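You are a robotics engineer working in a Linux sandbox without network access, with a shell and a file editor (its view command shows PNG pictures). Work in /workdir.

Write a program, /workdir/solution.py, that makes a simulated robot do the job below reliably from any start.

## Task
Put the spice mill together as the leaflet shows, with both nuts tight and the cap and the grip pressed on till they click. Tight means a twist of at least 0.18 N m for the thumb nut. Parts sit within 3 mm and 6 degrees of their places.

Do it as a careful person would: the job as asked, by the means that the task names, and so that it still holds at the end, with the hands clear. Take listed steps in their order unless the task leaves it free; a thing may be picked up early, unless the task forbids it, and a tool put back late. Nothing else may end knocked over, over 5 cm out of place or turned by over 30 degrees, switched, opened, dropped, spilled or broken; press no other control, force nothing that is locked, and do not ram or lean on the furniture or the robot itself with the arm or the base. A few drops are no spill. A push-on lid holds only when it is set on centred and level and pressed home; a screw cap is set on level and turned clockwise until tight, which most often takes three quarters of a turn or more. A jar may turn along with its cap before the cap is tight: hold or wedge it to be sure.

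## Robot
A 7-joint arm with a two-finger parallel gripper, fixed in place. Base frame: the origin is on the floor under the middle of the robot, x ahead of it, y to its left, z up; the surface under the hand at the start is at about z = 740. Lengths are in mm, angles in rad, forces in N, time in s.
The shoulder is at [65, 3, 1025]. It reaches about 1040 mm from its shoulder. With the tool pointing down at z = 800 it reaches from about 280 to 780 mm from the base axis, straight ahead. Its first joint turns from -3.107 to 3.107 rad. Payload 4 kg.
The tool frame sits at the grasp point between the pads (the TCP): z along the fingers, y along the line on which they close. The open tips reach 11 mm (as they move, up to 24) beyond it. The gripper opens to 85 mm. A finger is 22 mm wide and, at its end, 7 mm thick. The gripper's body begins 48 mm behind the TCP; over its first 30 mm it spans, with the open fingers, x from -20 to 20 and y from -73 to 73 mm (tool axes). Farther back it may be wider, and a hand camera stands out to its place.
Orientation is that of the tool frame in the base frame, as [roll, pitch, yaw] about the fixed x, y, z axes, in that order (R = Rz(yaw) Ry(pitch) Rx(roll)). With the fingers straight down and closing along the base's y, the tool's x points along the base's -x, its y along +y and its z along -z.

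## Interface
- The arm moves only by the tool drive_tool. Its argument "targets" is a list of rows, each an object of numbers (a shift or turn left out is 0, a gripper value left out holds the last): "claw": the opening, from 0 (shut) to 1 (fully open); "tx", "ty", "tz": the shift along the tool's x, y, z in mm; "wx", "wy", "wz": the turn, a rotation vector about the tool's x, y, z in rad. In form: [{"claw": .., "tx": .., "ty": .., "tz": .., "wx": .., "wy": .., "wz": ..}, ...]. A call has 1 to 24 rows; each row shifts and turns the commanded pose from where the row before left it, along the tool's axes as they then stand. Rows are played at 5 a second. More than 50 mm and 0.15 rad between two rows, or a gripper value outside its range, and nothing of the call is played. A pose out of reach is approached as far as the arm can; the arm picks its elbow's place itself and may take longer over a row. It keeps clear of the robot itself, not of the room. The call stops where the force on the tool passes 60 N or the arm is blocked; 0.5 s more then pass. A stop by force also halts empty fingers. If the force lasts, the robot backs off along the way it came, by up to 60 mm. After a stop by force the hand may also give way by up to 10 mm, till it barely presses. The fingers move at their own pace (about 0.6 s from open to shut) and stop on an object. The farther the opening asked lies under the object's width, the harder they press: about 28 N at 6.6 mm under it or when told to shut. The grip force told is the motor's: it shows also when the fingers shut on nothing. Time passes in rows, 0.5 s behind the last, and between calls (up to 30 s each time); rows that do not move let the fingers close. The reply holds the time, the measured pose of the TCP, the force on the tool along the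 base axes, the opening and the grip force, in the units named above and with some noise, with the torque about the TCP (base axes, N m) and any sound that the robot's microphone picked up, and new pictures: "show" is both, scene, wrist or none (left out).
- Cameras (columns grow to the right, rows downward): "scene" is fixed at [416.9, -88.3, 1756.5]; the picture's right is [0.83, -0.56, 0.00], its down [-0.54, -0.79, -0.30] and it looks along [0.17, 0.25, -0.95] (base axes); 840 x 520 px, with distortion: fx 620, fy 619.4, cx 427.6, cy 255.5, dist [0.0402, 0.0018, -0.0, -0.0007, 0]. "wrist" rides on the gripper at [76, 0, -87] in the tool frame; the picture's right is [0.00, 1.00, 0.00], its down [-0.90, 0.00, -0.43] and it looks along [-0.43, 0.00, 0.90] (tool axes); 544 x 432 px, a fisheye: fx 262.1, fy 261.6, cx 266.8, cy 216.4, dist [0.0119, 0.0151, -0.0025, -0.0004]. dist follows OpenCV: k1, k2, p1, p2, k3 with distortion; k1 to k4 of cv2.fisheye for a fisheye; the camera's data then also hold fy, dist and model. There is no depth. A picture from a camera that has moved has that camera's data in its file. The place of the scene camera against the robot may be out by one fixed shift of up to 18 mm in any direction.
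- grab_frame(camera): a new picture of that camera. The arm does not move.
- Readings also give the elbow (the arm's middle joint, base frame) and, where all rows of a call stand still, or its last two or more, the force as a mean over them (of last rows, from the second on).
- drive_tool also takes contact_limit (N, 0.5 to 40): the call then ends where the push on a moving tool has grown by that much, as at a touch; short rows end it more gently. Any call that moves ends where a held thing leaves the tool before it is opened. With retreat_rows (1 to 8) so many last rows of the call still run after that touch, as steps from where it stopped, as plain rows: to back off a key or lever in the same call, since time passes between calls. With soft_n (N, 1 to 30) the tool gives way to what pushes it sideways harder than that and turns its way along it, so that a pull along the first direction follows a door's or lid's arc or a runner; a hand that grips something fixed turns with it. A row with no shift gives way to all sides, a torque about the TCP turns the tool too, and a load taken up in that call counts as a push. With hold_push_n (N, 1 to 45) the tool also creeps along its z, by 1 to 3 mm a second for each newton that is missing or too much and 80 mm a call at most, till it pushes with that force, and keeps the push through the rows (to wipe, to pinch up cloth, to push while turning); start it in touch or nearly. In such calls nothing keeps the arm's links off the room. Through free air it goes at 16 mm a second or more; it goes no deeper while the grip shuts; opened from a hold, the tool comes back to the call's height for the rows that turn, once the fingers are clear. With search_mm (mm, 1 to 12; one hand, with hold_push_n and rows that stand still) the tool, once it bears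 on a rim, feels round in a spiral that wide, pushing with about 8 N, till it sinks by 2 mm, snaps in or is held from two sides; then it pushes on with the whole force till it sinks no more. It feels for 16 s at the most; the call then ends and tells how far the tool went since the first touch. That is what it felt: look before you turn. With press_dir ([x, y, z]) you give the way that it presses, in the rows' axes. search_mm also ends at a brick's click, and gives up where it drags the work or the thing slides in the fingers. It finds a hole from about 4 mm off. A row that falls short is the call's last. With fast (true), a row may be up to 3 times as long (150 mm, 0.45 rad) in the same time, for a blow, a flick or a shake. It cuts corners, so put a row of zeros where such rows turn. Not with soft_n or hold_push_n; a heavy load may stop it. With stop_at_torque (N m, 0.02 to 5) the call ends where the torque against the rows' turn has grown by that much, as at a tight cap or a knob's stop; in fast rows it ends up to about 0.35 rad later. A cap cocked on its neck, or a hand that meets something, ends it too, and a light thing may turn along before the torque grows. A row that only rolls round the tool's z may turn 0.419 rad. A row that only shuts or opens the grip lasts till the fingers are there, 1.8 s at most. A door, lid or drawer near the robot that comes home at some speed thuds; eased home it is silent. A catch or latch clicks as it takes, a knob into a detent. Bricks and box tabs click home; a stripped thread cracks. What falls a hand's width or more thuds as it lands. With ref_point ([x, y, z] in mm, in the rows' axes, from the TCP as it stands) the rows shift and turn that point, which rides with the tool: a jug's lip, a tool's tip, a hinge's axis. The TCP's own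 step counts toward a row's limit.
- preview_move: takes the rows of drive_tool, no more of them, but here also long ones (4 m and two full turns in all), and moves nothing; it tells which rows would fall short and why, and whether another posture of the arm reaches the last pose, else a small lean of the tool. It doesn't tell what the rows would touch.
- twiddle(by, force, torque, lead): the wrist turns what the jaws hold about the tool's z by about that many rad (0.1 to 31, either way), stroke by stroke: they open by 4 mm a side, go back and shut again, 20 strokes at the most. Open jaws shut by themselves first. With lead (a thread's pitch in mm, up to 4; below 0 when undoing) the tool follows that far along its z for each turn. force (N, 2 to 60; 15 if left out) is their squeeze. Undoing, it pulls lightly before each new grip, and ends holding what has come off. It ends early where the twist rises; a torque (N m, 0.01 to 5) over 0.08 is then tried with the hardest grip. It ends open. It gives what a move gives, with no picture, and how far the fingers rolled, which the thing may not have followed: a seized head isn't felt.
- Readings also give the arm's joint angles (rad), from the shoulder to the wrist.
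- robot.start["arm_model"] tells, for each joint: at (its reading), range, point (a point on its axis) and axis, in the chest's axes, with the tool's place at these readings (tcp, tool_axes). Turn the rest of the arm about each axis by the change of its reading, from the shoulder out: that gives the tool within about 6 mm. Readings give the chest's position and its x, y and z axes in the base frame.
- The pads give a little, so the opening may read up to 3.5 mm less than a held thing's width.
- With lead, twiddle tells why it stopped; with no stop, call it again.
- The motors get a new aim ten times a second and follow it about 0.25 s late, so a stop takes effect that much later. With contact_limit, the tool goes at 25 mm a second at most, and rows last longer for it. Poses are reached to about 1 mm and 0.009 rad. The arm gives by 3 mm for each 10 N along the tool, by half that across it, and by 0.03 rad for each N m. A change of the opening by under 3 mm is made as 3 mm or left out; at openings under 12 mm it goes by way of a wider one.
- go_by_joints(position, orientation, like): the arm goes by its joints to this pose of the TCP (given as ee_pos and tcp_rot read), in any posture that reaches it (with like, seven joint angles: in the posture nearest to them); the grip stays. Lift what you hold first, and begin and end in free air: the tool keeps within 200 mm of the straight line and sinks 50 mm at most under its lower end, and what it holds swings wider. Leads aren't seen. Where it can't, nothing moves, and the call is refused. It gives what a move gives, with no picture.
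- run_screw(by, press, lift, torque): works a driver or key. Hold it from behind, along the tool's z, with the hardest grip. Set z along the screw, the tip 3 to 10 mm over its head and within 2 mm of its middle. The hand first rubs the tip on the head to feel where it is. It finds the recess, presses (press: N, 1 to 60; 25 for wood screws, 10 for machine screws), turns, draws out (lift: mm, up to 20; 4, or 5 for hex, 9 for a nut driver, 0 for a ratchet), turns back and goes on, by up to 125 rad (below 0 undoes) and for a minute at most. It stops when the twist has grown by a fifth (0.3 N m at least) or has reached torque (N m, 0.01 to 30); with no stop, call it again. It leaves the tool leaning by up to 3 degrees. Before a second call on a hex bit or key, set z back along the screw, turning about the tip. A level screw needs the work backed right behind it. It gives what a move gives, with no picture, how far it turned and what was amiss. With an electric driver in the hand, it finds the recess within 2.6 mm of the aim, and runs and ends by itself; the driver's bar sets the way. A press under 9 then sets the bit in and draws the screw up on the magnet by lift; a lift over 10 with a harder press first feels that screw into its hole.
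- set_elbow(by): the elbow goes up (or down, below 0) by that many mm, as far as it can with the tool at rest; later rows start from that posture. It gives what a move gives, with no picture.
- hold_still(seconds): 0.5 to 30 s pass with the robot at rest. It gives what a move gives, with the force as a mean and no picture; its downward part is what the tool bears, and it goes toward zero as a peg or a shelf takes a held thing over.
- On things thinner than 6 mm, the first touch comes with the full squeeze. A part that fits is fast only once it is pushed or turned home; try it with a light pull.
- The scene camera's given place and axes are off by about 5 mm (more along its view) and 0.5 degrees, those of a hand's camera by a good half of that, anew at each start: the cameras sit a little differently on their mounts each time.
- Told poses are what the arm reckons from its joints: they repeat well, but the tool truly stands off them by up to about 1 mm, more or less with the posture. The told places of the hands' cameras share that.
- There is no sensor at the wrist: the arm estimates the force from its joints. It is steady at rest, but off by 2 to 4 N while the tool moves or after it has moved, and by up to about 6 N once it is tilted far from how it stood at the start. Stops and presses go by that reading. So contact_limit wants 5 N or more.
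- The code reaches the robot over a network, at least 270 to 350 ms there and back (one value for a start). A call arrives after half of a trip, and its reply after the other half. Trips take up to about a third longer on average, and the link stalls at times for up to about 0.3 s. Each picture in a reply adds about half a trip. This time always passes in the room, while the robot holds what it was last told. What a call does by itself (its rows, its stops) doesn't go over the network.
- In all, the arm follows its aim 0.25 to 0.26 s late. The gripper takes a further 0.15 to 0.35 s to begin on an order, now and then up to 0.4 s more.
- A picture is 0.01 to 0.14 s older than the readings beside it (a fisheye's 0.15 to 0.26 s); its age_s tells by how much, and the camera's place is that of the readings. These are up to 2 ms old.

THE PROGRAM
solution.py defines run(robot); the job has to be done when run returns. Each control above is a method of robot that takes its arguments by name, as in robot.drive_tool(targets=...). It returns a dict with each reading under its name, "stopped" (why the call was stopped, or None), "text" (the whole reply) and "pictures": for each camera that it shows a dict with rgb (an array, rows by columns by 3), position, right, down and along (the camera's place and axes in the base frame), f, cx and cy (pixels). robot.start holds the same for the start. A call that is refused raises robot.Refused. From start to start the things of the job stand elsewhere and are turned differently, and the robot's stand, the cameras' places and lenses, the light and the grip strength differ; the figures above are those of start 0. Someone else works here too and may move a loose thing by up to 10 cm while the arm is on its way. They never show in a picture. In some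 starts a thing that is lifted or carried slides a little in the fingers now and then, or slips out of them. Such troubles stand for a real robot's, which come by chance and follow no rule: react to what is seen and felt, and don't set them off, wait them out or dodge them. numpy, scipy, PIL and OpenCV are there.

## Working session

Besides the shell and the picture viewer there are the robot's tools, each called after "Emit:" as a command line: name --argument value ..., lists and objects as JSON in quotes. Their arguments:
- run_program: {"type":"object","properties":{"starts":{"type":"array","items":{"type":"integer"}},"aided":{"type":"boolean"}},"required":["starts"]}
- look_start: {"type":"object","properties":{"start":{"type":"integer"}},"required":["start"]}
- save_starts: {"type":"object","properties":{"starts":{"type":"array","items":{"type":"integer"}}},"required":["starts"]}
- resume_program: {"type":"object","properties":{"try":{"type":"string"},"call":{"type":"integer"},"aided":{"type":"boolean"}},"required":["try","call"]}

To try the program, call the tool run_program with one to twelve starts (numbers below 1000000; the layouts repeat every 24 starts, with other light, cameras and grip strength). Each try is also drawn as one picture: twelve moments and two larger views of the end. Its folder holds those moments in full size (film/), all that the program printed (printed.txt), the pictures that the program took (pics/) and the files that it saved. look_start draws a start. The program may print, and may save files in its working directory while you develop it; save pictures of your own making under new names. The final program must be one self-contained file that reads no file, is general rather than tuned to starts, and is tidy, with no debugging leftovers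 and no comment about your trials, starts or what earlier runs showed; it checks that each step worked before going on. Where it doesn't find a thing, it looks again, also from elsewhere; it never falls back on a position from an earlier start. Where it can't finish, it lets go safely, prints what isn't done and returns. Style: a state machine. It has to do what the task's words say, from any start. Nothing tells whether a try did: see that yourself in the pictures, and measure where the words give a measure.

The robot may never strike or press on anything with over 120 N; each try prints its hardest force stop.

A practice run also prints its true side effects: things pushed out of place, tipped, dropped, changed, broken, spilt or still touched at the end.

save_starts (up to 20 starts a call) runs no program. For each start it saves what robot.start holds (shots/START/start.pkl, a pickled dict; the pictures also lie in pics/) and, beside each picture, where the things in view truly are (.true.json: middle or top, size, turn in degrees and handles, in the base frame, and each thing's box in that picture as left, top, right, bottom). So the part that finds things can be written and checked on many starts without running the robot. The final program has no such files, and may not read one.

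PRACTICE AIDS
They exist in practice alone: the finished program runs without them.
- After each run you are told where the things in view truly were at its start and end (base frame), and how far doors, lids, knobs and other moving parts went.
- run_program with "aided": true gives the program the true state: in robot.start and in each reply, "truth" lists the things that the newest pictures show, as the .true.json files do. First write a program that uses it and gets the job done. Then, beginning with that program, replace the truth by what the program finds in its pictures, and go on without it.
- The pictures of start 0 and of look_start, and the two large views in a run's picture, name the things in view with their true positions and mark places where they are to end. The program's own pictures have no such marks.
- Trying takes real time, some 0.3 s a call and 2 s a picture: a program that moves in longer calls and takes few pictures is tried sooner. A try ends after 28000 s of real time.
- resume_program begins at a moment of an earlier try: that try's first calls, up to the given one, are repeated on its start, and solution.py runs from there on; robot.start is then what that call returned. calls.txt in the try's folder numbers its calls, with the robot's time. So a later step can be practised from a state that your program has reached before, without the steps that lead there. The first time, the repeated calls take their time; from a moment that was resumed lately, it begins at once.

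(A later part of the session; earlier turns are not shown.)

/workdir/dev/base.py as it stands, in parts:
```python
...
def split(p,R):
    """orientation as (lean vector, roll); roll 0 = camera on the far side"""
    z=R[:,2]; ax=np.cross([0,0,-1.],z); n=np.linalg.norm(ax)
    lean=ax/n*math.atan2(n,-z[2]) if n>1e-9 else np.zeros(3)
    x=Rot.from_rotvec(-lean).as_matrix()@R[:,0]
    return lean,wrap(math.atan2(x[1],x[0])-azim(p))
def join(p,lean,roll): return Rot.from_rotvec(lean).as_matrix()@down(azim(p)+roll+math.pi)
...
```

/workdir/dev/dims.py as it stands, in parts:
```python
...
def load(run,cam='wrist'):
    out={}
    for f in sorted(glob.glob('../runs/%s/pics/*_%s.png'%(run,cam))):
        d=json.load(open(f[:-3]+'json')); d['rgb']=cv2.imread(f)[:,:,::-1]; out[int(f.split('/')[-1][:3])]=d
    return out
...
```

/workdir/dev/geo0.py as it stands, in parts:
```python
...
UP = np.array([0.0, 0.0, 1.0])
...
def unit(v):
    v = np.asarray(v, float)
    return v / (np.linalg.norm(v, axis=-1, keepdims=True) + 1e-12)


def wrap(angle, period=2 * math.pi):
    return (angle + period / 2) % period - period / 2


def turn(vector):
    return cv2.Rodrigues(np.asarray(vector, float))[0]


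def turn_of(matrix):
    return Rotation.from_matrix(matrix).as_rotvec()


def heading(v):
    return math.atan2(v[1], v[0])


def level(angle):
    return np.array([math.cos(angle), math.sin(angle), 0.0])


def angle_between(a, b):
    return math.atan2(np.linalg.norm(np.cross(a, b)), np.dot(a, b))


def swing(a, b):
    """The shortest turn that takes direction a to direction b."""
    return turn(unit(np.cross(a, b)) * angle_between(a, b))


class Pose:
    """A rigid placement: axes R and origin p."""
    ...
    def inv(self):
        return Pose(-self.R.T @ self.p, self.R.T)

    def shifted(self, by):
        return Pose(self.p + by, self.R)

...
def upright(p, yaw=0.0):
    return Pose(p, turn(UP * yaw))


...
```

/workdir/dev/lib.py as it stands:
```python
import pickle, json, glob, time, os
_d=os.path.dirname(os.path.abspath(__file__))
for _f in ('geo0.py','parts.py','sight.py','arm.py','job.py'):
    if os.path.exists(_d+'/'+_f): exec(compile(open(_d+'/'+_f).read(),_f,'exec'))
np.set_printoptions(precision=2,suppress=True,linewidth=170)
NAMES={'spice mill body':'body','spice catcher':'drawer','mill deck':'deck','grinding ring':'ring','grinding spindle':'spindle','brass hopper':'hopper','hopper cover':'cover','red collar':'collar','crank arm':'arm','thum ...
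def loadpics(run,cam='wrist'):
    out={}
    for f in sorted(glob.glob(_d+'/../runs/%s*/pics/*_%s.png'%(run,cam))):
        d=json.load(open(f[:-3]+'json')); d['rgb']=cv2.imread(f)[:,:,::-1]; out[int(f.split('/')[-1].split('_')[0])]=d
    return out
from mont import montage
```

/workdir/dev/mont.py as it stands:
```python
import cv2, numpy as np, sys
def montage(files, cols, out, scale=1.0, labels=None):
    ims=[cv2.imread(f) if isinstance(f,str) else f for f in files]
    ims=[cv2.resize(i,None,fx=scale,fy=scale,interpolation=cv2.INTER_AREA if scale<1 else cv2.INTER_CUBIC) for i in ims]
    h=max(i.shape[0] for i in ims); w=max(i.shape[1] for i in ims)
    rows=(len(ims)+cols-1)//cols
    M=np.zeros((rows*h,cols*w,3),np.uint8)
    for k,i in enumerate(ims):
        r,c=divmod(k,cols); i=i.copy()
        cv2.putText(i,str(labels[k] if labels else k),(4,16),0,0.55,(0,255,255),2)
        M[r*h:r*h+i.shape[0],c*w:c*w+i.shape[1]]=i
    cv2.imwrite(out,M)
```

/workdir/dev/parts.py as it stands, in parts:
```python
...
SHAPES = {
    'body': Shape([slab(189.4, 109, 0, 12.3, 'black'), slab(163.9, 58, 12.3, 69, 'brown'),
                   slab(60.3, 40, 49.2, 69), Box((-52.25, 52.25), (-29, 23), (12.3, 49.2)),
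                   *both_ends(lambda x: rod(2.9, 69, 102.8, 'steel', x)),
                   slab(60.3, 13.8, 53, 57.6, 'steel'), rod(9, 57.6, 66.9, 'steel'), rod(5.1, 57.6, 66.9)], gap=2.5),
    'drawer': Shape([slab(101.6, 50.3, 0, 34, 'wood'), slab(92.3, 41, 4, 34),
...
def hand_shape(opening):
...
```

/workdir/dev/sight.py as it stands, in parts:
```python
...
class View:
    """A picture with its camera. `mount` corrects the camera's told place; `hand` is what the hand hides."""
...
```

View /workdir/start0/pics/000_scene.png

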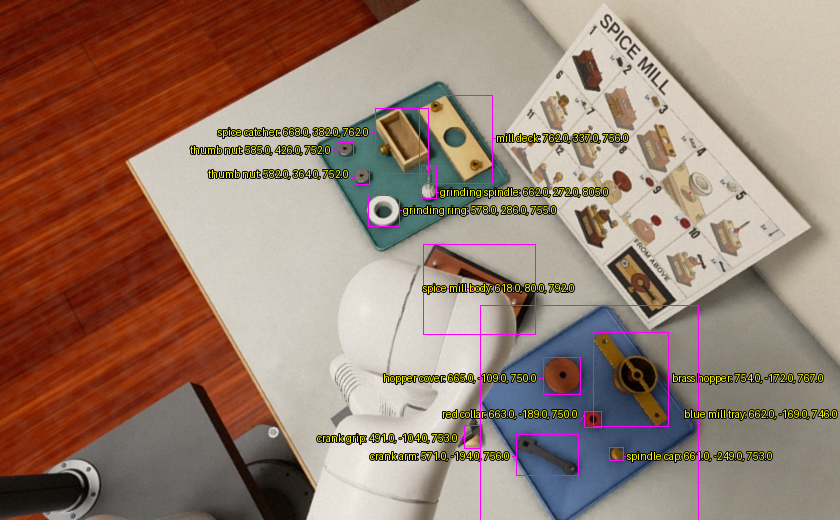

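```bash
cd /workdir; ls runs/*; ls runs/004_start3/pics | head -70; cat dev/e2.py; cat dev/dims.py | head -80; cat runs/003_start0/calls.txt | head -20
```

```text
runs/003_start0:
calls.txt
film
film.png
pics
printed.txt
solution.py

runs/004_start3:
calls.txt
film
film.png
pics
printed.txt
solution.py

runs/005_start3:
calls.txt
film
film.png
pics
printed.txt
solution.py
000_scene.json
000_scene.png
000_wrist.json
000_wrist.png
001_wrist.json
001_wrist.png
002_wrist.json
002_wrist.png
006_wrist.json
006_wrist.png
009_wrist.json
009_wrist.png
010_wrist.json
010_wrist.png
012_wrist.json
012_wrist.png
015_wrist.json
015_wrist.png
016_wrist.json
016_wrist.png
018_wrist.json
018_wrist.png
021_wrist.json
021_wrist.png
022_wrist.json
022_wrist.png
026_wrist.json
026_wrist.png
027_wrist.json
027_wrist.png
030_wrist.json
030_wrist.png
031_wrist.json
031_wrist.png
033_wrist.json
033_wrist.png
035_wrist.json
035_wrist.png
036_wrist.json
036_wrist.png
038_wrist.json
038_wrist.png
039_wrist.json
039_wrist.png
041_wrist.json
041_wrist.png
042_wrist.json
042_wrist.png
044_wrist.json
044_wrist.png
045_wrist.json
045_wrist.png
047_wrist.json
047_wrist.png
048_wrist.json
048_wrist.png
050_wrist.json
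050_wrist.png
def view(a,T,az,el,d,safe=930):
    az=math.radians(az); el=math.radians(el)
    o=np.array([math.cos(az)*math.sin(el),math.sin(az)*math.sin(el),math.cos(el)])
    p,R=cam_pose(np.array(T)+o*d,-o,[math.sin(az),-math.cos(az),0])
    hi=max(safe,p[2])
    pts=[]
    if a.p[2]<hi: pts.append((np.r_[a.p[:2],hi],a.R))
    pts.append((np.r_[p[:2],hi],R))
    if p[2]<hi: pts.append((p,R))
    print('VIEW',T,round(math.degrees(az)),round(math.degrees(el)),d)
    via(a,pts,show='wrist')
def run(robot):
    a=Arm(robot)
    B=[594,14,805]
    view(a,[666,303,750],90,15,260,900)
    view(a,[578,240,755],130,26,150,900)
    view(a,[578,240,755],-140,55,160,900)
    view(a,[575,350,752],130,26,150,820)
    view(a,[575,350,752],130,60,155,820)
    view(a,[640,342,762],120,45,165,830)
    view(a,[663,232,840],-110,55,160,900)
    view(a,[663,232,855],-110,20,150,900)
    view(a,[663,232,775],-120,65,190,900)
    view(a,[758,330,756],140,40,170,900)
    view(a,B,77,10,190,900)
    view(a,B,-103,26,190,900)
    view(a,[594,14,780],-103,62,210,900)
    view(a,[594,14,790],77,55,200,900)
    view(a,[594,14,800],-13,45,200,900)
    view(a,[594,14,800],-140,50,210,900)
    view(a,[660,-196,750],-90,26,155,900)
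    view(a,[660,-196,750],-130,58,160,830)
    view(a,[658,-296,753],-120,55,150,830)
    view(a,[748,-216,775],-130,26,160,850)
    view(a,[748,-216,765],-150,60,175,850)
    view(a,[567,-174,756],-130,15,150,830)
    view(a,[567,-174,756],-150,60,160,830)
    view(a,[493,-216,753],-120,15,150,830)
    view(a,[493,-216,753],-120,60,155,830)
    view(a,[493,-216,753],-30,55,155,830)
    view(a,[493,-216,753],60,50,155,830)
    via(a,[(np.r_[a.p[:2],950],a.R)])
from geo import *
import geo, json, glob, pickle
M={
'body':(dict(L=190,W=110,h=10,l=164,w=58,H=70,ox=64,oy=42,dx=104,dz=46,sx=68,sr=3,sh=103,br=9,bi=4.8,bz=68,gw=16,gz=58),
 lambda L,W,h,l,w,H,ox,oy,dx,dz,sx,sr,sh,br,bi,bz,gw,gz:[slab(L,W,0,h,'black'),slab(l,w,h,H,'brown'),slab(ox,oy,30,H),Box((-dx/2,dx/2),(-w/2,23),(h,dz)),
   rod(sr,H,sh,'steel',sx),rod(sr,H,sh,'steel',-sx),slab(ox,gw,gz-4,gz,'steel'),rod(br,gz,bz,'steel'),rod(bi,gz,bz)]),
'drawer':(dict(L=102,W=50,H=34,t=4,kz=17,nr=5,n=9,kr=9,k=19),
 lambda L,W,H,t,kz,nr,n,kr,k:[slab(L,W,0,H,'wood'),slab(L-2*t,W-2*t,4,H),Lathe([(nr,0),(nr,n),(kr,n),(kr,k)],'brass',(0,-W/2,kz),(0,-1,0))]),
'deck':(dict(L=164,W=58,H=12,R=20,sx=68,br=8,bi=3.8,bh=22),
 lambda L,W,H,R,sx,br,bi,bh:[slab(L,W,0,H,'wood'),rod(R,0,H),rod(br,H,bh,'brass',sx),rod(br,H,bh,'brass',-sx),rod(bi,0,bh,None,sx),rod(bi,0,bh,None,-sx)]),
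'ring':(dict(R=27,r=19,h=10,H=20,ri=16),lambda R,r,h,H,ri:[Lathe([(r,0),(r,h),(R,h),(R,H)],'white'),rod(ri,0,H)]),
'spindle':(dict(R=13,r=5,z1=14,z2=18,z3=32,r3=7,s=8,z4=100,z5=109,pr=2.8,z6=117,tr=1.5,z7=120),
 lambda R,r,z1,z2,z3,r3,s,z4,z5,pr,z6,tr,z7:[rod(4,0,z1,'steel'),Lathe([(R,z1),(R,z2),(r3,z3)],'white'),rod(r,z3,z4,'steel'),slab(s,s,z4,z5,'steel'),Lathe([(pr,z5),(pr,z6),(tr,z7)],'steel')]),
'hopper':(dict(L=162,W=24,h=3,fr=26,r0=21,r1=29,z1=28,H=44,ri=26.5,sx=68,hr=4,br=9,bi=5.5,bz=42,gw=7),
 lambda L,W,h,fr,r0,r1,z1,H,ri,sx,hr,br,bi,bz,gw:[slab(L,W,0,h,'brass'),Lathe([(fr,0),(fr,h),(r0,h),(r1,z1),(r1,H)],'brass'),Lathe([(r0-3,0),(ri,z1),(ri,H)]),
   rod(hr,0,h,None,sx),rod(hr,0,h,None,-sx),slab(53,gw,bz-6,bz,'brass'),rod(br,bz-8,bz,'brass'),rod(bi,0,H)]),
'cover':(dict(R=29,h=8,r=27,H=10,ri=5.6),lambda R,h,r,H,ri:[Lathe([(R,0),(R,h),(r,H)],'brown'),rod(ri,0,H)]),
'collar':(dict(R=12,H=10,ri=5.6),lambda R,H,ri:[rod(R,0,H,'red'),rod(ri,0,H)]),
'arm':(dict(s=22,H=9,q=9,w=13,h=8,d=75,R=10,H2=9,pr=3,pz=19,tr=1.8,tz=22),
 lambda s,H,q,w,h,d,R,H2,pr,pz,tr,tz:[slab(s,s,0,H,'black'),Box((s/2,d),(-w/2,w/2),(0,h),'black'),rod(R,0,H2,'black',d),slab(q,q,0,H),Lathe([(pr,H2),(pr,pz),(tr,tz)],'steel',(d,0,0))]),
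'nut':(dict(R=13,h=3,H=15,ri=3.4),lambda R,h,H,ri:[Lathe([(8,0),(8,h),(R,h),(R,H)],'steel'),rod(ri,0,H)]),
'cap':(dict(R=9,h=12,r=5,H=17),lambda R,h,r,H:[Lathe([(R,0),(R,h),(r,H)],'brass'),rod(3,0,10)]),
'grip':(dict(r0=10,z1=13,R=14,z2=20,z3=28,r4=8,H=34,ri=3.3),lambda r0,z1,R,z2,z3,r4,H,ri:[Lathe([(r0,0),(r0,z1),(R,z2),(R,z3),(r4,H)],'wood'),rod(ri,0,13)]),
}
def load(run,cam='wrist'):
    out={}
    for f in sorted(glob.glob('../runs/%s/pics/*_%s.png'%(run,cam))):
        d=json.load(open(f[:-3]+'json')); d['rgb']=cv2.imread(f)[:,:,::-1]; out[int(f.split('/')[-1][:3])]=d
    return out
FM=np.zeros((432,544),np.uint8)
def fmask(pics):
    g=np.array([p['rgb'].max(2) for p in pics.values()]); m=(np.percentile(g,85,axis=0)<115).astype(np.uint8)
    m[:200]=0
    return cv2.dilate(cv2.morphologyEx(m,cv2.MORPH_CLOSE,np.ones((9,9))),np.ones((7,7)))
r=math.radians
def init():
    P={'body':upright([594,14,740],r(-13)),'drawer':upright([669.5,342.3,745],r(-88)),'deck':upright([758,305,745],r(-88)),'ring':upright([578,240,745],r(-88)),
    'spindle':upright([663,232,745],r(-88)),'hopper':upright([748,-216,745],r(-90)),'cover':upright([659,-156,745]),'collar':upright([658,-236,745]),
    'arm':upright([567,-137,745],r(-90)),'nut':upright([573,380,745]),'nut2':upright([575,318,745]),'cap':upright([658,-296,745])}
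    ax=level(r(-120))*math.sin(r(78))+UP*math.cos(r(78))
    P['grip']=Pose(np.array([493,-216,753])-17*ax,swing(UP,ax))
    return P
def kind(n): return n.rstrip('2')
def draw(view,shapes,poses,names,mask,scale=4,box=None):
    im=cv2.resize(view.rgb[:,:,::-1].astype(np.uint8),None,fx=scale,fy=scale,interpolation=cv2.INTER_CUBIC)
    U=[]
    for n in names:
        P,T=vis(view,shapes,poses,n,mask)[:2]
        uv=view.pixels(poses[n](P)); U.append(uv)
        for u in uv: cv2.circle(im,tuple(np.round((u+0.5)*scale-0.5).astype(int)),1,(0,255,0),-1)
    U=np.vstack(U)
    lo=np.maximum(U.min(0)-8,0).astype(int)*scale; hi=(U.max(0)+8).astype(int)*scale
    return im[lo[1]:hi[1],lo[0]:hi[0]][::-1,::-1]
def alledges(sh,eye):
    C=[s.creases(sh.gap) for s in sh.solids]; O=[s.outline(eye,sh.gap) for s in sh.solids if s.paint]
    return np.vstack([c[0] for c in C]+[o[0] for o in O]),np.vstack([c[1] for c in C]+[o[1] for o in O]),np.vstack([o[2] for o in O])
def vis(view,shapes,poses,n,mask):
    sh=shapes[kind(n)]; eye=poses[n].inv()(view.place.p)
    P,T,N=alledges(sh,eye); k=len(sh.kept)
    keep=np.r_[sh.kept,sh.inside(P[k:]-0.2*N)&~sh.inside(P[k:]+0.2*N)]
    W=poses[n](P); uv=view.pixels(W)
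    keep&=view.frames(uv)&(np.linalg.norm(W-view.place.p,axis=1)<290)&(np.linalg.norm(uv-view.centre,axis=1)<230)
    idx=np.flatnonzero(keep); idx=idx[mask[uv[idx,1].astype(int),uv[idx,0].astype(int)]==0]
    for m in poses:
        if len(idx): idx=idx[~shapes[kind(m)].hides(poses[m].inv()(W[idx]),poses[m].inv()(view.place.p))]
    return P[idx],T[idx],idx
class Lite:
    def __init__(s,solids,gap): s.solids=solids; s.gap=gap
def bundle(pics,poses,dims,mount,offs,reaches,fitdims,mask,viewsig=(0.3,0.0007),fixed=()):
    names=list(poses); keys=list(pics)
    for reach in reaches:
        shapes={k:Shape(M[k][1](**dims[k]),1.5) for k in dims}
        col={}; n=6
        for k in keys: col[k]=n; n+=6
        for m in names: col[m]=n; n+=6
        for k in dims:
            for d in dims[k]: col[k,d]=n; n+=1
        H=np.zeros((n,n)); g=np.zeros(n); res=[]
        for k in keys:
            v=View(pics[k],mount@Pose(offs[k][:3],turn(offs[k][3:])))
1 3.7 s drive_tool
2 5.0 s drive_tool
3 6.9 s drive_tool
4 8.9 s drive_tool
5 10.9 s drive_tool
6 12.8 s drive_tool
7 14.6 s drive_tool
8 16.4 s drive_tool
9 17.7 s drive_tool
10 19.0 s drive_tool
11 20.2 s drive_tool
12 21.4 s drive_tool
13 23.1 s drive_tool
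14 25.1 s drive_tool
15 26.9 s drive_tool
16 29.5 s drive_tool
17 32.9 s drive_tool
```

```bash
cd /workdir/dev; python -c "
from mont import *
import glob
fs=sorted(glob.glob('../runs/004_start3/pics/*_wrist.png'))
sel=[fs[i] for i in (1,5,6,9,12,13,21,23,25)]
montage([cv2.imread(f)[::-1,::-1].copy() for f in sel],3,'m1.png',1.0,[f.split('/')[-1][:3] for f in sel])
"; sed -n 80,140p dims.py
```

```text
            v=View(pics[k],mount@Pose(offs[k][:3],turn(offs[k][3:])))
            for m in names:
                P,T,idx=vis(v,shapes,poses,m,mask)
                if len(P)<15: continue
                W=poses[m](P); uv,nr=v.across(W,T@poses[m].R.T)
                off,w=v.find_edges(uv,nr,reach)
                G=np.stack([np.einsum('ij,ij->i',v.pixels(W+0.01*e)-uv,nr)/0.01 for e in np.eye(3)],1)
                Q=v.place.inv()(W); Gc=G@v.place.R
                Jc=-np.c_[Gc,np.cross(Q,Gc)]
                J=[Jc,Jc,np.c_[G,np.cross(W-poses[m].p,G)]]; c=list(range(6))+list(range(col[k],col[k]+6))+list(range(col[m],col[m]+6))
                if fitdims:
                    eye=poses[m].inv()(v.place.p); P0=alledges(shapes[kind(m)],eye)[0]
                    for d in dims[kind(m)]:
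                        for e in (1e-4,-1e-4):
                            dd=dict(dims[kind(m)]); dd[d]+=e
                            P1=alledges(Lite(M[kind(m)][1](**dd),1.5),eye)[0]
                            if len(P1)==len(P0):
                                J.append(np.einsum('ij,ij->i',(P1[idx]-P)@poses[m].R.T/e,G)[:,None]); c.append(col[kind(m),d]); break
                J=np.hstack(J); w=w/(1+(off/(0.3*reach))**2)**2/0.5**2*0.2
                H[np.ix_(c,c)]+=J.T@(J*w[:,None]); g[c]+=J.T@(w*off); res.append(off[w>0.02])
        pr=np.full(n,1/1.5**2); x0=np.zeros(n); pr[:3]=1/9; pr[3:6]=1/0.01**2
        for k in keys: pr[col[k]:col[k]+6]=np.repeat(1/np.array(viewsig)**2,3); x0[col[k]:col[k]+6]=offs[k]
        for m in names:
            pr[col[m]:col[m]+6]=[0.1,0.1,1e4,1e8,1e8,100] if m!='grip' else [0.1,0.1,0.1,100,100,100]
        for k in dims:
            for d in dims[k]:
                x0[col[k,d]]=dims[k][d]-M[k][0][d]
                if (k,d) in fixed: pr[col[k,d]]=1e4
        x=np.linalg.solve(H+np.diag(pr),g-pr*x0); sd=np.sqrt(np.diag(np.linalg.inv(H+np.diag(pr))))
        mount=mount@Pose(x[:3],turn(x[3:6]))
        for k in keys: offs[k]=offs[k]+x[col[k]:col[k]+6]
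        for m in names: poses[m]=poses[m].turned(x[col[m]+3:col[m]+6]).shifted(x[col[m]:col[m]+3])
        for k in dims:
            for d in dims[k]: dims[k][d]+=x[col[k,d]]
        res=np.concatenate(res); print(reach,len(res),'med',np.median(abs(res)).round(3),mount.p.round(2),turn_of(mount.R).round(4))
    return mount,{kd:sd[c] for kd,c in col.items() if isinstance(kd,tuple)}
if __name__=='__main__':
    pics=load('004_start3'); mask=fmask(pics); del pics[0]
    poses=init(); dims={k:dict(v[0]) for k,v in M.items()}; offs={k:np.zeros(6) for k in pics}
    mount,_=bundle(pics,poses,dims,Pose(),offs,[8,8,6,5,4],False,mask,(0.05,0.0001))
    mount,sd=bundle(pics,poses,dims,mount,offs,[6,5,4,4,3,3,2,2,2],True,mask)
    for k in dims: print(k,' '.join('%s=%.2f(%.2f)'%(d,v,sd[k,d]) for d,v in dims[k].items()))
    for m in poses: print(m,poses[m].p.round(2),round(math.degrees(poses[m].yaw),2),round(math.degrees(poses[m].tilt),2))
    print(np.std(list(offs.values()),axis=0))
    pickle.dump((poses,dims,mount,offs,mask),open('fit.pkl','wb'))
```

View /workdir/dev/m1.png

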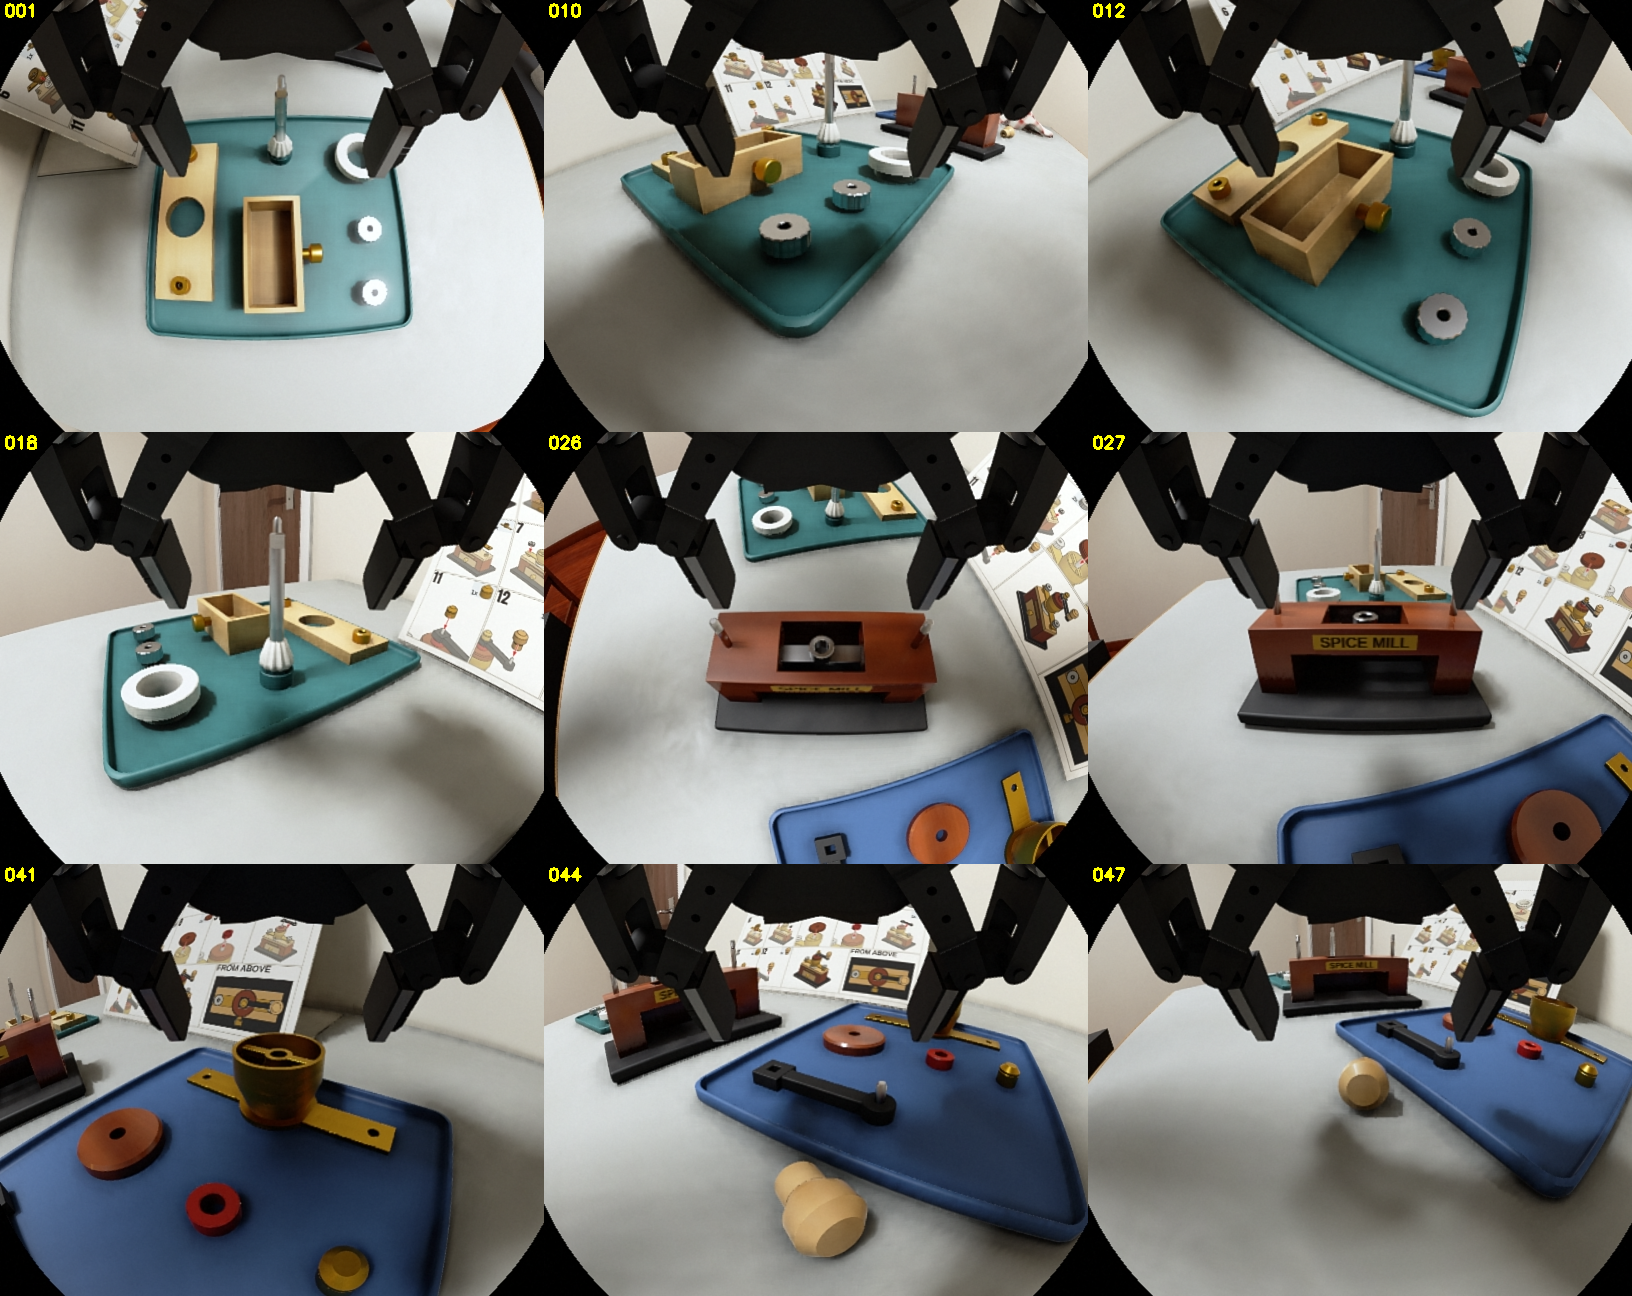

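```bash
cd /workdir; cat runs/005_start3/printed.txt | cut -c1-260; python - <<'E'
import json,pickle,numpy as np
for i in (0,1,5):
    tr=json.load(open('shots/%d/pics/000_scene.true.json'%i))['things']
    for t in tr:
        if t['name'] not in ('thumb nut','red collar','spindle cap','hopper cover','grinding ring'): print(i,{k:v for k,v in t.items() if k not in('box',)})
s=pickle.load(open('shots/0/start.pkl','rb')); print(s['arm_model']); print(s.keys())
E
```

```text
go [480.   0. 900.] -> [479.7, -0.0, 899.0] rot err 0.0062 None [1.2, 0.6, 0.4] 85.1 t 5.3
go dp [-0.3 -0.  -1. ] dw [ 3.6  4.  -3. ] [1.2, 0.6, 0.4] None 85.1 None
still dp [-0.1 -0.  -0.5] dw [ 3.6  2.  -0. ] [1.4, 0.9, 0.5] [1.32, 0.9, 0.5] 85.1 None
still dp [-0.1 -0.  -0.6] dw [ 3.6  2.  -0. ] [1.3, 0.8, 0.5] [1.31, 0.88, 0.5] 85.1 None
still dp [-0.1 -0.  -0.6] dw [ 3.6  2.  -0. ] [1.2, 0.9, 0.5] [1.31, 0.88, 0.5] 85.1 None
corr dp [-0.4  0.3  0.7] dw [-5.6 -2.  -0. ] [1.2, -0.1, 0.5] None 85.1 None
corr dp [-0.2  0.  -0.8] dw [ 3.6  2.  -0. ] [0.8, 0.3, 0.4] None 85.1 None
corr dp [ 0.2 -0.8  1. ] dw [ 3.6  2.  -0. ] [0.3, 0.6, -0.2] None 85.1 None
corr dp [ 0.3  0.8 -0.6] dw [-5.6 -2.  -0. ] [1.5, 0.4, 0.9] None 85.1 None
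step x dp [ 0.1  0.7 -0.5] dw [-5.6 -4.  -0. ] [1.4, 0.4, 0.8] None 85.1 None
step x dp [-0.2  0.7 -0.5] dw [-5.6 -4.  -0. ] [1.4, 0.4, 0.9] None 85.1 None
step x dp [-0.5  0.7 -0.5] dw [-5.6 -4.  -0. ] [1.5, 0.4, 0.9] None 85.1 None
step x dp [ 0.3  0.5 -0.7] dw [-5.6 -4.  -0. ] [1.2, 0.9, 0.7] None 85.1 None
step x dp [-0.1  0.6 -0.6] dw [-5.6 -4.  -0. ] [1.2, 0.9, 0.8] None 85.1 None
step x dp [-0.4  0.6 -0.6] dw [-5.6 -4.  -0. ] [1.2, 0.9, 0.7] None 85.1 None
step z dp [-0.2  0.3 -0.4] dw [-3.6 -4.  -0. ] [1.3, 0.5, 1.9] None 85.1 None
step z dp [ 0.2  0.5 -0.7] dw [-5.6 -4.  -0. ] [1.9, 0.2, 1.9] None 85.1 None
step z dp [0.4 0.6 0. ] dw [-3.6 -4.  -0. ] [1.9, -0.5, 2.3] None 85.1 None
step z dp [-0.   0.4 -0.4] dw [-5.6 -2.  -0. ] [1.7, -0.3, 1.8] None 85.1 None
step z dp [-0.2  0.2 -0.4] dw [-5.6 -2.  -0. ] [1.7, -1.0, 0.9] None 85.1 None
step z dp [ 0.1  0.6 -0.3] dw [-5.6 -2.  -0. ] [0.6, -0.9, 1.9] None 85.1 None
step z dp [ 0.6  0.6 -0.5] dw [-5.6 -2.  -0. ] [0.4, -0.6, 0.8] None 85.1 None
claw 0.80 dp [ 0.5  0.8 -0.4] dw [-5.6 -4.  -0. ] [0.3, -0.6, 0.8] [0.4, -0.62, 0.77] 67.8 None
claw 0.60 dp [ 0.5  0.8 -0.4] dw [-5.6 -4.  -0. ] [0.3, -0.6, 0.9] [0.38, -0.61, 0.79] 51.2 None
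claw 0.40 dp [ 0.5  0.7 -0.4] dw [-5.6 -4.  -0. ] [0.4, -0.6, 0.9] [0.37, -0.61, 0.83] 33.9 None
claw 0.25 dp [ 0.5  0.7 -0.4] dw [-5.6 -4.  -0. ] [0.4, -0.6, 0.8] [0.37, -0.59, 0.81] 21.1 None
claw 0.12 dp [ 0.5  0.7 -0.4] dw [-5.6 -4.  -0. ] [0.4, -0.7, 0.8] [0.38, -0.6, 0.81] 9.9 None
claw 0.00 dp [ 0.5  0.7 -0.4] dw [-5.6 -4.  -0. ] [0.4, -0.6, 0.7] [0.37, -0.62, 0.8] 0.0 None
claw 1.00 dp [ 0.5  0.7 -0.4] dw [-5.6 -4.  -0. ] [0.4, -0.6, 0.8] [0.35, -0.58, 0.8] 85.1 None
time_s: 44.9
ee_pos: [482.3, 0.7, 857.6]
tcp_rot: [3.136, -0.004, 0.0]
ft_force: [0.4, -0.6, 0.8]
mean force: [0.35, -0.58, 0.8]
moment: [0.02, -0.14, 0.07]
opening: 85.1
grip_force: 0.1
joint angles: [0.368, 0.538, 0.524, 1.885, -0.354, 0.81, 0.34]
elbow: [266.1, 73.0, 1384.8]
joints allow a turn about the tool's z of: [4.189, -4.189]
chest position: [0.0, 0.0, 1024.7]
chest axes: [[1.0, 0.0, 0.0], [0.0, 1.0, 0.0], [0.0, 0.0, 1.0]]
go [594.6  13.3 880. ] -> [594.3, 13.3, 879.9] rot err 0.0045 None [-0.8, 0.1, -0.1] 85.1 t 46.5
go [594.6  13.3 795. ] -> [595.5, 13.0, 795.0] rot err 0.0016 None [0.4, 1.0, 1.4] 85.1 t 47.8
time_s: 50.0
ee_pos: [595.3, 14.0, 795.6]
tcp_rot: [-3.136, -0.002, -0.227]
ft_force: [1.2, 3.1, 0.7]
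mean force: [0.54, 2.32, 0.96]
moment: [-0.13, 0.03, -0.02]
opening: 57.9
grip_force: 21.9
joint angles: [0.318, 0.845, 0.513, 1.524, -0.492, 0.902, 0.134]
elbow: [363.0, 93.1, 1301.8]
joints allow a turn about the tool's z of: [3.665, -4.014]
chest position: [0.0, 0.1, 1024.7]
chest axes: [[1.0, 0.0, 0.0], [0.0, 1.0, -0.0001], [0.0, 0.0001, 1.0]]
go [594.6  13.3 830. ] -> [593.5, 12.1, 826.8] rot err 0.0036 None [0.5, -1.3, -17.5] 57.6 t 52.5
time_s: 52.5
ee_pos: [593.5, 12.1, 826.8]
tcp_rot: [3.138, 0.0, -0.227]
ft_force: [0.5, -1.3, -17.5]
mean force: [0.24, -1.12, -17.49]
moment: [0.01, -0.18, -0.03]
opening: 57.6
grip_force: 21.4
joint angles: [0.335, 0.796, 0.545, 1.506, -0.461, 0.97, 0.112]
elbow: [347.9, 94.2, 1317.0]
joints allow a turn about the tool's z of: [3.665, -4.014]
chest position: [0.3, 0.0, 1024.7]
chest axes: [[1.0, 0.0, -0.0004], [0.0, 1.0, 0.0], [0.0004, 0.0, 1.0]]
go [460   0 830] -> [461.6, 0.1, 832.4] rot err 0.0052 None [-0.2, 3.0, -19.1] 57.6 t 57.7
go [460   0 790] -> [459.6, -0.1, 796.5] rot err 0.0064 stopped in row 9: the force on the tool changed by as much as was asked; the commanded pose now lies on the row's line, as far along as the tool got [0.9, 0.5, -15.0] 57.6 t 60.7
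time_s: 60.7
ee_pos: [459.6, -0.1, 796.5]
tcp_rot: [-3.136, 0.003, 1.571]
ft_force: [0.9, 0.5, -15.0]
moment: [0.07, 0.16, -0.01]
opening: 57.6
grip_force: 21.8
joint angles: [0.031, 0.593, 0.045, 1.995, -0.04, 0.559, 1.611]
elbow: [294.8, 1.8, 1374.1]
joints allow a turn about the tool's z of: [5.76, -2.618]
chest position: [0.2, 0.0, 1024.7]
chest axes: [[1.0, 0.0, -0.0003], [0.0, 1.0, 0.0], [0.0003, 0.0, 1.0]]
stopped in row 9: the force on the tool changed by as much as was asked; the commanded pose now lies on the row's line, as far along as the tool got
go [460   0 900] -> [459.8, -0.1, 900.7] rot err 0.0044 None [-0.5, 0.1, -0.7] 85.1 t 64.6
{'stopped': None, 'text': 'every row is in reach', 'every row is in reach': '', 'truth': [{'name': 'spice mill body', 'centre': [460.0, -1.0, 792.0], 'size': [190.0, 110.0, 104.0], 'yaw': 90.0, 'tilt': 0, 'foot_top_z': [740.0, 843.0]}, {'name': 'spice catcher'
0 {'name': 'spice mill body', 'centre': [618.0, 80.0, 792.0], 'size': [190.0, 110.0, 104.0], 'yaw': -61.0, 'tilt': 0, 'foot_top_z': [740.0, 843.0]}
0 {'name': 'spice catcher', 'centre': [668.0, 382.0, 762.0], 'size': [102.0, 69.0, 34.0], 'yaw': -93.0, 'tilt': 0, 'foot_top_z': [745.0, 779.0]}
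0 {'name': 'mill deck', 'centre': [762.0, 337.0, 756.0], 'size': [164.0, 58.0, 22.0], 'yaw': -93.0, 'tilt': 0, 'foot_top_z': [745.0, 767.0]}
0 {'name': 'grinding spindle', 'centre': [662.0, 272.0, 805.0], 'size': [26.0, 26.0, 120.0], 'yaw': -93.0, 'tilt': 0, 'foot_top_z': [745.0, 865.0]}
0 {'name': 'brass hopper', 'centre': [754.0, -172.0, 767.0], 'size': [162.0, 58.0, 44.0], 'yaw': -92.0, 'tilt': 0, 'foot_top_z': [745.0, 789.0]}
0 {'name': 'crank arm', 'centre': [571.0, -194.0, 756.0], 'size': [96.0, 22.0, 22.0], 'yaw': -62.0, 'tilt': 0, 'foot_top_z': [745.0, 767.0]}
0 {'name': 'crank grip', 'centre': [491.0, -104.0, 753.0], 'size': [28.0, 28.0, 34.0], 'yaw': 49.0, 'tilt': 78, 'foot_top_z': [736.0, 770.0]}
0 {'name': 'blue mill tray', 'centre': [662.0, -169.0, 746.0], 'size': [240.0, 270.0, 12.0], 'yaw': -92.0, 'tilt': 0, 'foot_top_z': [740.0, 752.0]}
1 {'name': 'spice mill body', 'centre': [455.0, 483.0, 792.0], 'size': [190.0, 110.0, 104.0], 'yaw': 177.0, 'tilt': 0, 'foot_top_z': [740.0, 843.0]}
1 {'name': 'spice catcher', 'centre': [256.0, 728.0, 762.0], 'size': [102.0, 69.0, 34.0], 'yaw': -42.0, 'tilt': 0, 'foot_top_z': [745.0, 779.0]}
1 {'name': 'mill deck', 'centre': [350.0, 773.0, 756.0], 'size': [164.0, 58.0, 22.0], 'yaw': -42.0, 'tilt': 0, 'foot_top_z': [745.0, 767.0]}
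1 {'name': 'grinding spindle', 'centre': [338.0, 654.0, 805.0], 'size': [26.0, 26.0, 120.0], 'yaw': -42.0, 'tilt': 0, 'foot_top_z': [745.0, 865.0]}
1 {'name': 'brass hopper', 'centre': [740.0, 380.0, 767.0], 'size': [162.0, 58.0, 44.0], 'yaw': -43.0, 'tilt': 0, 'foot_top_z': [745.0, 789.0]}
1 {'name': 'crank arm', 'centre': [583.0, 286.0, 756.0], 'size': [96.0, 22.0, 22.0], 'yaw': 101.0, 'tilt': 0, 'foot_top_z': [745.0, 767.0]}
1 {'name': 'crank grip', 'centre': [700.0, 222.0, 759.0], 'size': [28.0, 28.0, 34.0], 'yaw': -8.0, 'tilt': 90, 'foot_top_z': [745.0, 773.0]}
5 {'name': 'spice mill body', 'centre': [612.0, -139.0, 792.0], 'size': [190.0, 110.0, 104.0], 'yaw': -153.0, 'tilt': 0, 'foot_top_z': [740.0, 843.0]}
5 {'name': 'spice catcher', 'centre': [661.0, 185.0, 762.0], 'size': [102.0, 69.0, 34.0], 'yaw': -95.0, 'tilt': 0, 'foot_top_z': [745.0, 779.0]}
5 {'name': 'mill deck', 'centre': [753.0, 138.0, 756.0], 'size': [164.0, 58.0, 22.0], 'yaw': -95.0, 'tilt': 0, 'foot_top_z': [745.0, 767.0]}
5 {'name': 'grinding spindle', 'centre': [651.0, 76.0, 805.0], 'size': [26.0, 26.0, 120.0], 'yaw': -95.0, 'tilt': 0, 'foot_top_z': [745.0, 865.0]}
5 {'name': 'brass hopper', 'centre': [744.0, -370.0, 767.0], 'size': [162.0, 58.0, 44.0], 'yaw': -90.0, 'tilt': 0, 'foot_top_z': [745.0, 789.0]}
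5 {'name': 'crank arm', 'centre': [562.0, -329.0, 756.0], 'size': [96.0, 22.0, 22.0], 'yaw': -90.0, 'tilt': 0, 'foot_top_z': [745.0, 767.0]}
5 {'name': 'crank grip', 'centre': [623.0, -456.0, 758.0], 'size': [28.0, 28.0, 34.0], 'yaw': 54.0, 'tilt': 76, 'foot_top_z': [737.0, 780.0]}
{'at': [2.14885, -0.75049, 1.38981, 1.54549, 0.74526, 1.7113, 2.44748], 'range': [[-3.05433, 3.05433], [-2.19911, 2.19911], [-3.05433, 3.05433], [0.03491, 2.53073], [-3.05433, 3.05433], [-2.04204, 2.04204], [-3.05433, 3.05433]], 'point': [[60.0, 0.0, -128.4], [64.5, 2.9, 0.0], [148.2, -113.8, 153.9], [223.2, -230.7, 312.0], [378.3, -95.5, 345.7], [458.9, -28.3, 360.6], [459.0, -28.1, 193.2]], 'axis': [[0.0, 0.0, 1.0], [-0.8375, -0.5464, 0.0], [-0.3727, 0.5712, -0.7313], [-0.5439, 0.5041, 0.6709], [-0.761, -0.6331, -0.1412], [-0.6395, 0.7688, -0.0006], [-0.0013, -0.0004, 1.0]], 'slides': [False, False, False, False, False, False, False], 'tcp': [459.2, -28.1, 51.1], 'tool_axes': [[-1.0, 0.0003, -0.0013], [0.0003, 1.0, 0.0004], [0.0013, 0.0004, -1.0]]}
dict_keys(['stopped', 'text', 'time_s', 'ee_pos', 'tcp_rot', 'ft_force', 'moment', 'opening', 'grip_force', 'joint angles', 'elbow', 'chest position', 'chest axes', 'pictures', 'arm_model'])
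```

```bash
cd /workdir/dev; cat > arm.py <<'E'


# ---------------------------------------------------------------- the arm

WRIST, FOREARM, UPPER_ARM = 309.5, 314.4, 420.8
LONGEST_SPAN = 720.0
LENS, SIGHT = np.array([76.0, 0.0, -87.0]), np.array([-0.43, 0.0, 0.90])
STILL = {'tx': 0.0}


class Setback(Exception):
    """A step did not go as it should."""


class Arm:
    """Drives the tool and keeps the pose that it was last told to take.

    An orientation is told as a lean away from straight down and a roll, which is 0 with the camera on the far side.
    """

    def __init__(self, robot):
        start = robot.start
        self.robot, self.reading, self.mount = robot, start, Pose()
        self.aim = self.pose
        first, second = start['arm_model']['point'][:2]
        self.shoulder = Pose(start['chest position'], np.transpose(start['chest axes']))([*first[:2], second[2]])

    @property
    def pose(self):
        return Pose(self.reading['ee_pos'], Rotation.from_euler('xyz', self.reading['tcp_rot']).as_matrix())

    @property
    def opening(self):
        return int(np.clip(round(self.reading['opening']), 0, 85))

    def azimuth(self, p):
        return heading(p - self.shoulder)

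    def lean_and_roll(self, pose):
        lean = turn_of(swing(-UP, pose.R[:, 2]))
        return lean, wrap(heading(turn(-lean) @ pose.R[:, 0]) - self.azimuth(pose.p))

    def posed(self, p, lean, roll):
        return Pose(p, turn(lean) @ turn(UP * (self.azimuth(p) + roll)) @ np.diag([1.0, -1.0, -1.0]))

    def wrist(self, pose):
        return pose.p - WRIST * pose.R[:, 2] - self.shoulder

    def reaches(self, pose):
        """Whether the arm can take a pose with its elbow up and its wrist joints clear of their stops."""
        wrist = self.wrist(pose)
        span = np.linalg.norm(wrist)
        if not 255 < span <= LONGEST_SPAN or abs(self.lean_and_roll(pose)[1]) > 2.4:
            return False
        side = level(heading(wrist) + math.pi / 2)
        bend = math.acos((span ** 2 + FOREARM ** 2 - UPPER_ARM ** 2) / (2 * span * FOREARM))
        forearm = turn(side * bend) @ wrist / span
        hinge = np.cross(forearm, pose.R[:, 2])
        x, y, _ = (hinge * np.sign(hinge @ side) + 0.3 * side) @ pose.R
        return abs(math.atan2(x, -y)) < 2.5 and angle_between(forearm, pose.R[:, 2]) < 1.85

    def drawn_in(self, pose):
        """The pose, brought towards the shoulder's axis as far as it is out of reach."""
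        wrist = self.wrist(pose)
        excess = math.hypot(*wrist[:2]) - math.sqrt(LONGEST_SPAN ** 2 - wrist[2] ** 2)
        return pose.shifted(-level(heading(wrist)) * max(excess, 0.0))

    def path(self, poses, step=45.0):
        """Poses a row apart along straight lines through the given ones, without the first."""
        path = []
        for a, b in zip(poses[:-1], poses[1:]):
            (lean0, roll0), (lean1, roll1) = self.lean_and_roll(a), self.lean_and_roll(b)
            for n in itertools.count(max(1, math.ceil(np.linalg.norm(b.p - a.p) / step))):
                leg = [self.posed(a.p + (b.p - a.p) * f, lean0 + (lean1 - lean0) * f, roll0 + (roll1 - roll0) * f)
                       for f in np.linspace(0, 1, n + 1)]
                if all(np.linalg.norm(turn_of(u.R.T @ v.R)) < 0.14 for u, v in zip(leg[:-1], leg[1:])):
                    break
            path += leg[1:]
        return path

    def follow(self, path, opening=None, still=0, show=None, **options):
        """Play a path; tells why it stopped early, or None."""
        poses = [self.aim] + list(path) + [path[-1] if path else self.aim] * still
        steps = [a.inv() @ b for a, b in zip(poses[:-1], poses[1:])]
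        rows = [dict(zip(('tx', 'ty', 'tz', 'wx', 'wy', 'wz'), np.round(np.r_[s.p, turn_of(s.R)], 6).tolist()))
                for s in steps]
        if opening is not None:
            rows[0]['claw'] = float(np.clip(opening / 85, 0, 1))
        for first in range(0, len(rows), 24):
            last = first + 24 >= len(rows)
            self.reading = self.robot.drive_tool(targets=rows[first:first + 24], **options,
                                                 **({'show': show} if show and last else {}))
            if self.reading['stopped']:
                self.aim = self.pose
                return self.reading['stopped']
        self.aim = poses[-1]
        return None

    def run(self, path, **options):
        """Play a path that nothing should stop."""
        stopped = self.follow(path, **options)
        if stopped:
            raise Setback(stopped)

    def go(self, *poses, step=45.0, **options):
        self.run(self.path([self.aim, *poses], step), **options)

    def feel(self, pose, force, step=5.0):
        """Move straight towards a pose until the push grows by `force`; tells how far short it ends."""
        start = self.aim
        way = unit(pose.p - start.p)
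        stopped = self.follow(self.path([start, pose], step), still=1, contact_limit=force)
        short = (pose.p - self.pose.p) @ way
        if stopped:
            self.aim = pose.shifted(-way * short)
        return short

    def settle(self, pose):
        """Go to a pose in free air and take out the greater part of the arm's following error."""
        self.go(pose, step=20.0, still=2)
        for _ in range(3):
            error = self.pose.p - pose.p
            if np.linalg.norm(error[:2]) < 0.35:
                break
            self.aim = self.aim.shifted(0.6 * error)
            self.go(pose, still=2)

    def grip(self, opening):
        self.reading = self.robot.drive_tool(targets=[{'claw': float(np.clip(opening / 85, 0, 1))}])

    def call(self, control, **arguments):
        """Use a control that moves the tool in its own way."""
        self.reading = getattr(self.robot, control)(**arguments)
        self.aim = self.pose
        return self.reading['text']

    def view(self):
        """The wrist camera's picture from where the tool stands."""
        if 'wrist' not in self.reading.get('pictures', {}):
            self.run([], still=2, show='wrist')
        view = View(self.reading['pictures']['wrist'], self.mount)
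        view.tool, view.hand = self.pose, hand_shape(self.opening)
        return view

    def viewpoint(self, target, distance, lean, roll):
        """The tool's pose that has the camera's axis run through a target at the given distance."""
        R = self.posed(target, lean, roll).R
        return Pose(target - R @ (LENS + distance * SIGHT), R)
E
python - <<'E'
import json,numpy as np,math
from lib import *
for i in range(24):
    tr=json.load(open('../shots/%d/pics/000_scene.true.json'%i))['things']
    import glob
    for f in glob.glob('../shots/%d/pics/*wrist.true.json'%i): tr+=json.load(open(f))['things']
    T={NAMES.get(t['name'],t['name']):t for t in tr}
    if 'blue tray' not in T: print(i,list(T)); continue
    b=T['blue tray']; a=math.radians(b['yaw']+90); F=upright([*b['centre'][:2],0],a).inv()
    print(i,b['centre'][:2],' '.join('%s %s'%(k,F([*T[k]['centre'][:2],0])[:2].round().astype(int)) for k in ('arm','grip','body','drawer','teal tray') if k in T),[ (k,F([*T[k]['centre'][:2],0])[:2].round()) for k in T if k not in SHAPES])
E
```

```text
0 [662.0, -169.0] arm [-90 -28] grip [-173   59] body [-53 247] drawer [-13 551] []
1 ['body', 'drawer', 'deck', 'ring', 'spindle', 'hopper', 'cover', 'collar', 'arm', 'nut', 'cap', 'grip']
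2 ['body', 'drawer', 'deck', 'ring', 'spindle', 'hopper', 'cover', 'collar', 'arm', 'nut', 'cap', 'grip', 'teal tray']
3 ['body', 'drawer', 'deck', 'ring', 'spindle', 'hopper', 'cover', 'collar', 'arm', 'nut', 'cap', 'grip', 'teal tray']
4 ['body', 'drawer', 'deck', 'ring', 'spindle', 'hopper', 'cover', 'collar', 'arm', 'nut', 'cap', 'grip', 'teal tray']
5 ['body', 'drawer', 'deck', 'ring', 'spindle', 'hopper', 'cover', 'collar', 'arm', 'nut', 'cap', 'grip']
6 ['body', 'drawer', 'deck', 'ring', 'spindle', 'hopper', 'cover', 'collar', 'arm', 'nut', 'cap', 'grip', 'teal tray']
7 [652.0, -270.0] arm [-80  -7] grip [-169  -52] body [ 32 252] drawer [ 16 529] [('tea towel', array([-210., -329.]))]
8 ['body', 'drawer', 'deck', 'ring', 'spindle', 'hopper', 'cover', 'collar', 'arm', 'nut', 'cap', 'grip', 'teal tray']
9 ['body', 'drawer', 'deck', 'ring', 'spindle', 'hopper', 'cover', 'collar', 'arm', 'nut', 'cap', 'grip']
10 ['body', 'drawer', 'deck', 'ring', 'spindle', 'hopper', 'cover', 'collar', 'arm', 'nut', 'cap', 'grip', 'tea towel']
11 ['body', 'drawer', 'deck', 'ring', 'spindle', 'hopper', 'cover', 'collar', 'arm', 'nut', 'cap', 'grip']
12 [652.0, -220.0] arm [ -52 -185] grip [-155  -22] body [ 18 252] drawer [ 16 546] [('tea towel', array([-210., -329.]))]
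13 [652.0, -170.0] arm [-68  23] grip [ -70 -186] body [ 59 245] drawer [  9 544] [('tea towel', array([-210., -329.]))]
14 ['body', 'drawer', 'deck', 'ring', 'spindle', 'hopper', 'cover', 'collar', 'arm', 'nut', 'cap', 'grip', 'teal tray']
15 [695.0, 306.0] arm [-90  40] grip [-115  -98] body [ 34 271] drawer [ 42 541] [('tea towel', array([-249., -299.]))]
16 ['body', 'drawer', 'deck', 'ring', 'spindle', 'hopper', 'cover', 'collar', 'arm', 'nut', 'cap', 'grip', 'teal tray']
17 ['body', 'drawer', 'deck', 'ring', 'spindle', 'hopper', 'cover', 'collar', 'arm', 'nut', 'cap', 'grip']
18 ['body', 'drawer', 'deck', 'ring', 'spindle', 'hopper', 'cover', 'collar', 'arm', 'nut', 'cap', 'grip', 'teal tray']
19 [687.0, 305.0] arm [ -98 -218] grip [-57 -83] body [ 34 250] drawer [ -6 557] []
20 ['body', 'drawer', 'deck', 'ring', 'spindle', 'hopper', 'cover', 'collar', 'arm', 'nut', 'cap', 'grip']
21 ['body', 'drawer', 'deck', 'ring', 'spindle', 'hopper', 'cover', 'collar', 'arm', 'nut', 'cap', 'grip']
22 [663.0, -215.0] arm [-128 -188] grip [-98 -14] body [ 28 215] drawer [  9 532] [('tea towel', array([-227., -330.]))]
23 [655.0, -240.0] arm [-96 -34] grip [ -92 -202] body [-83 210] drawer [-26 517] [('tea towel', array([-187., -373.]))]
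```

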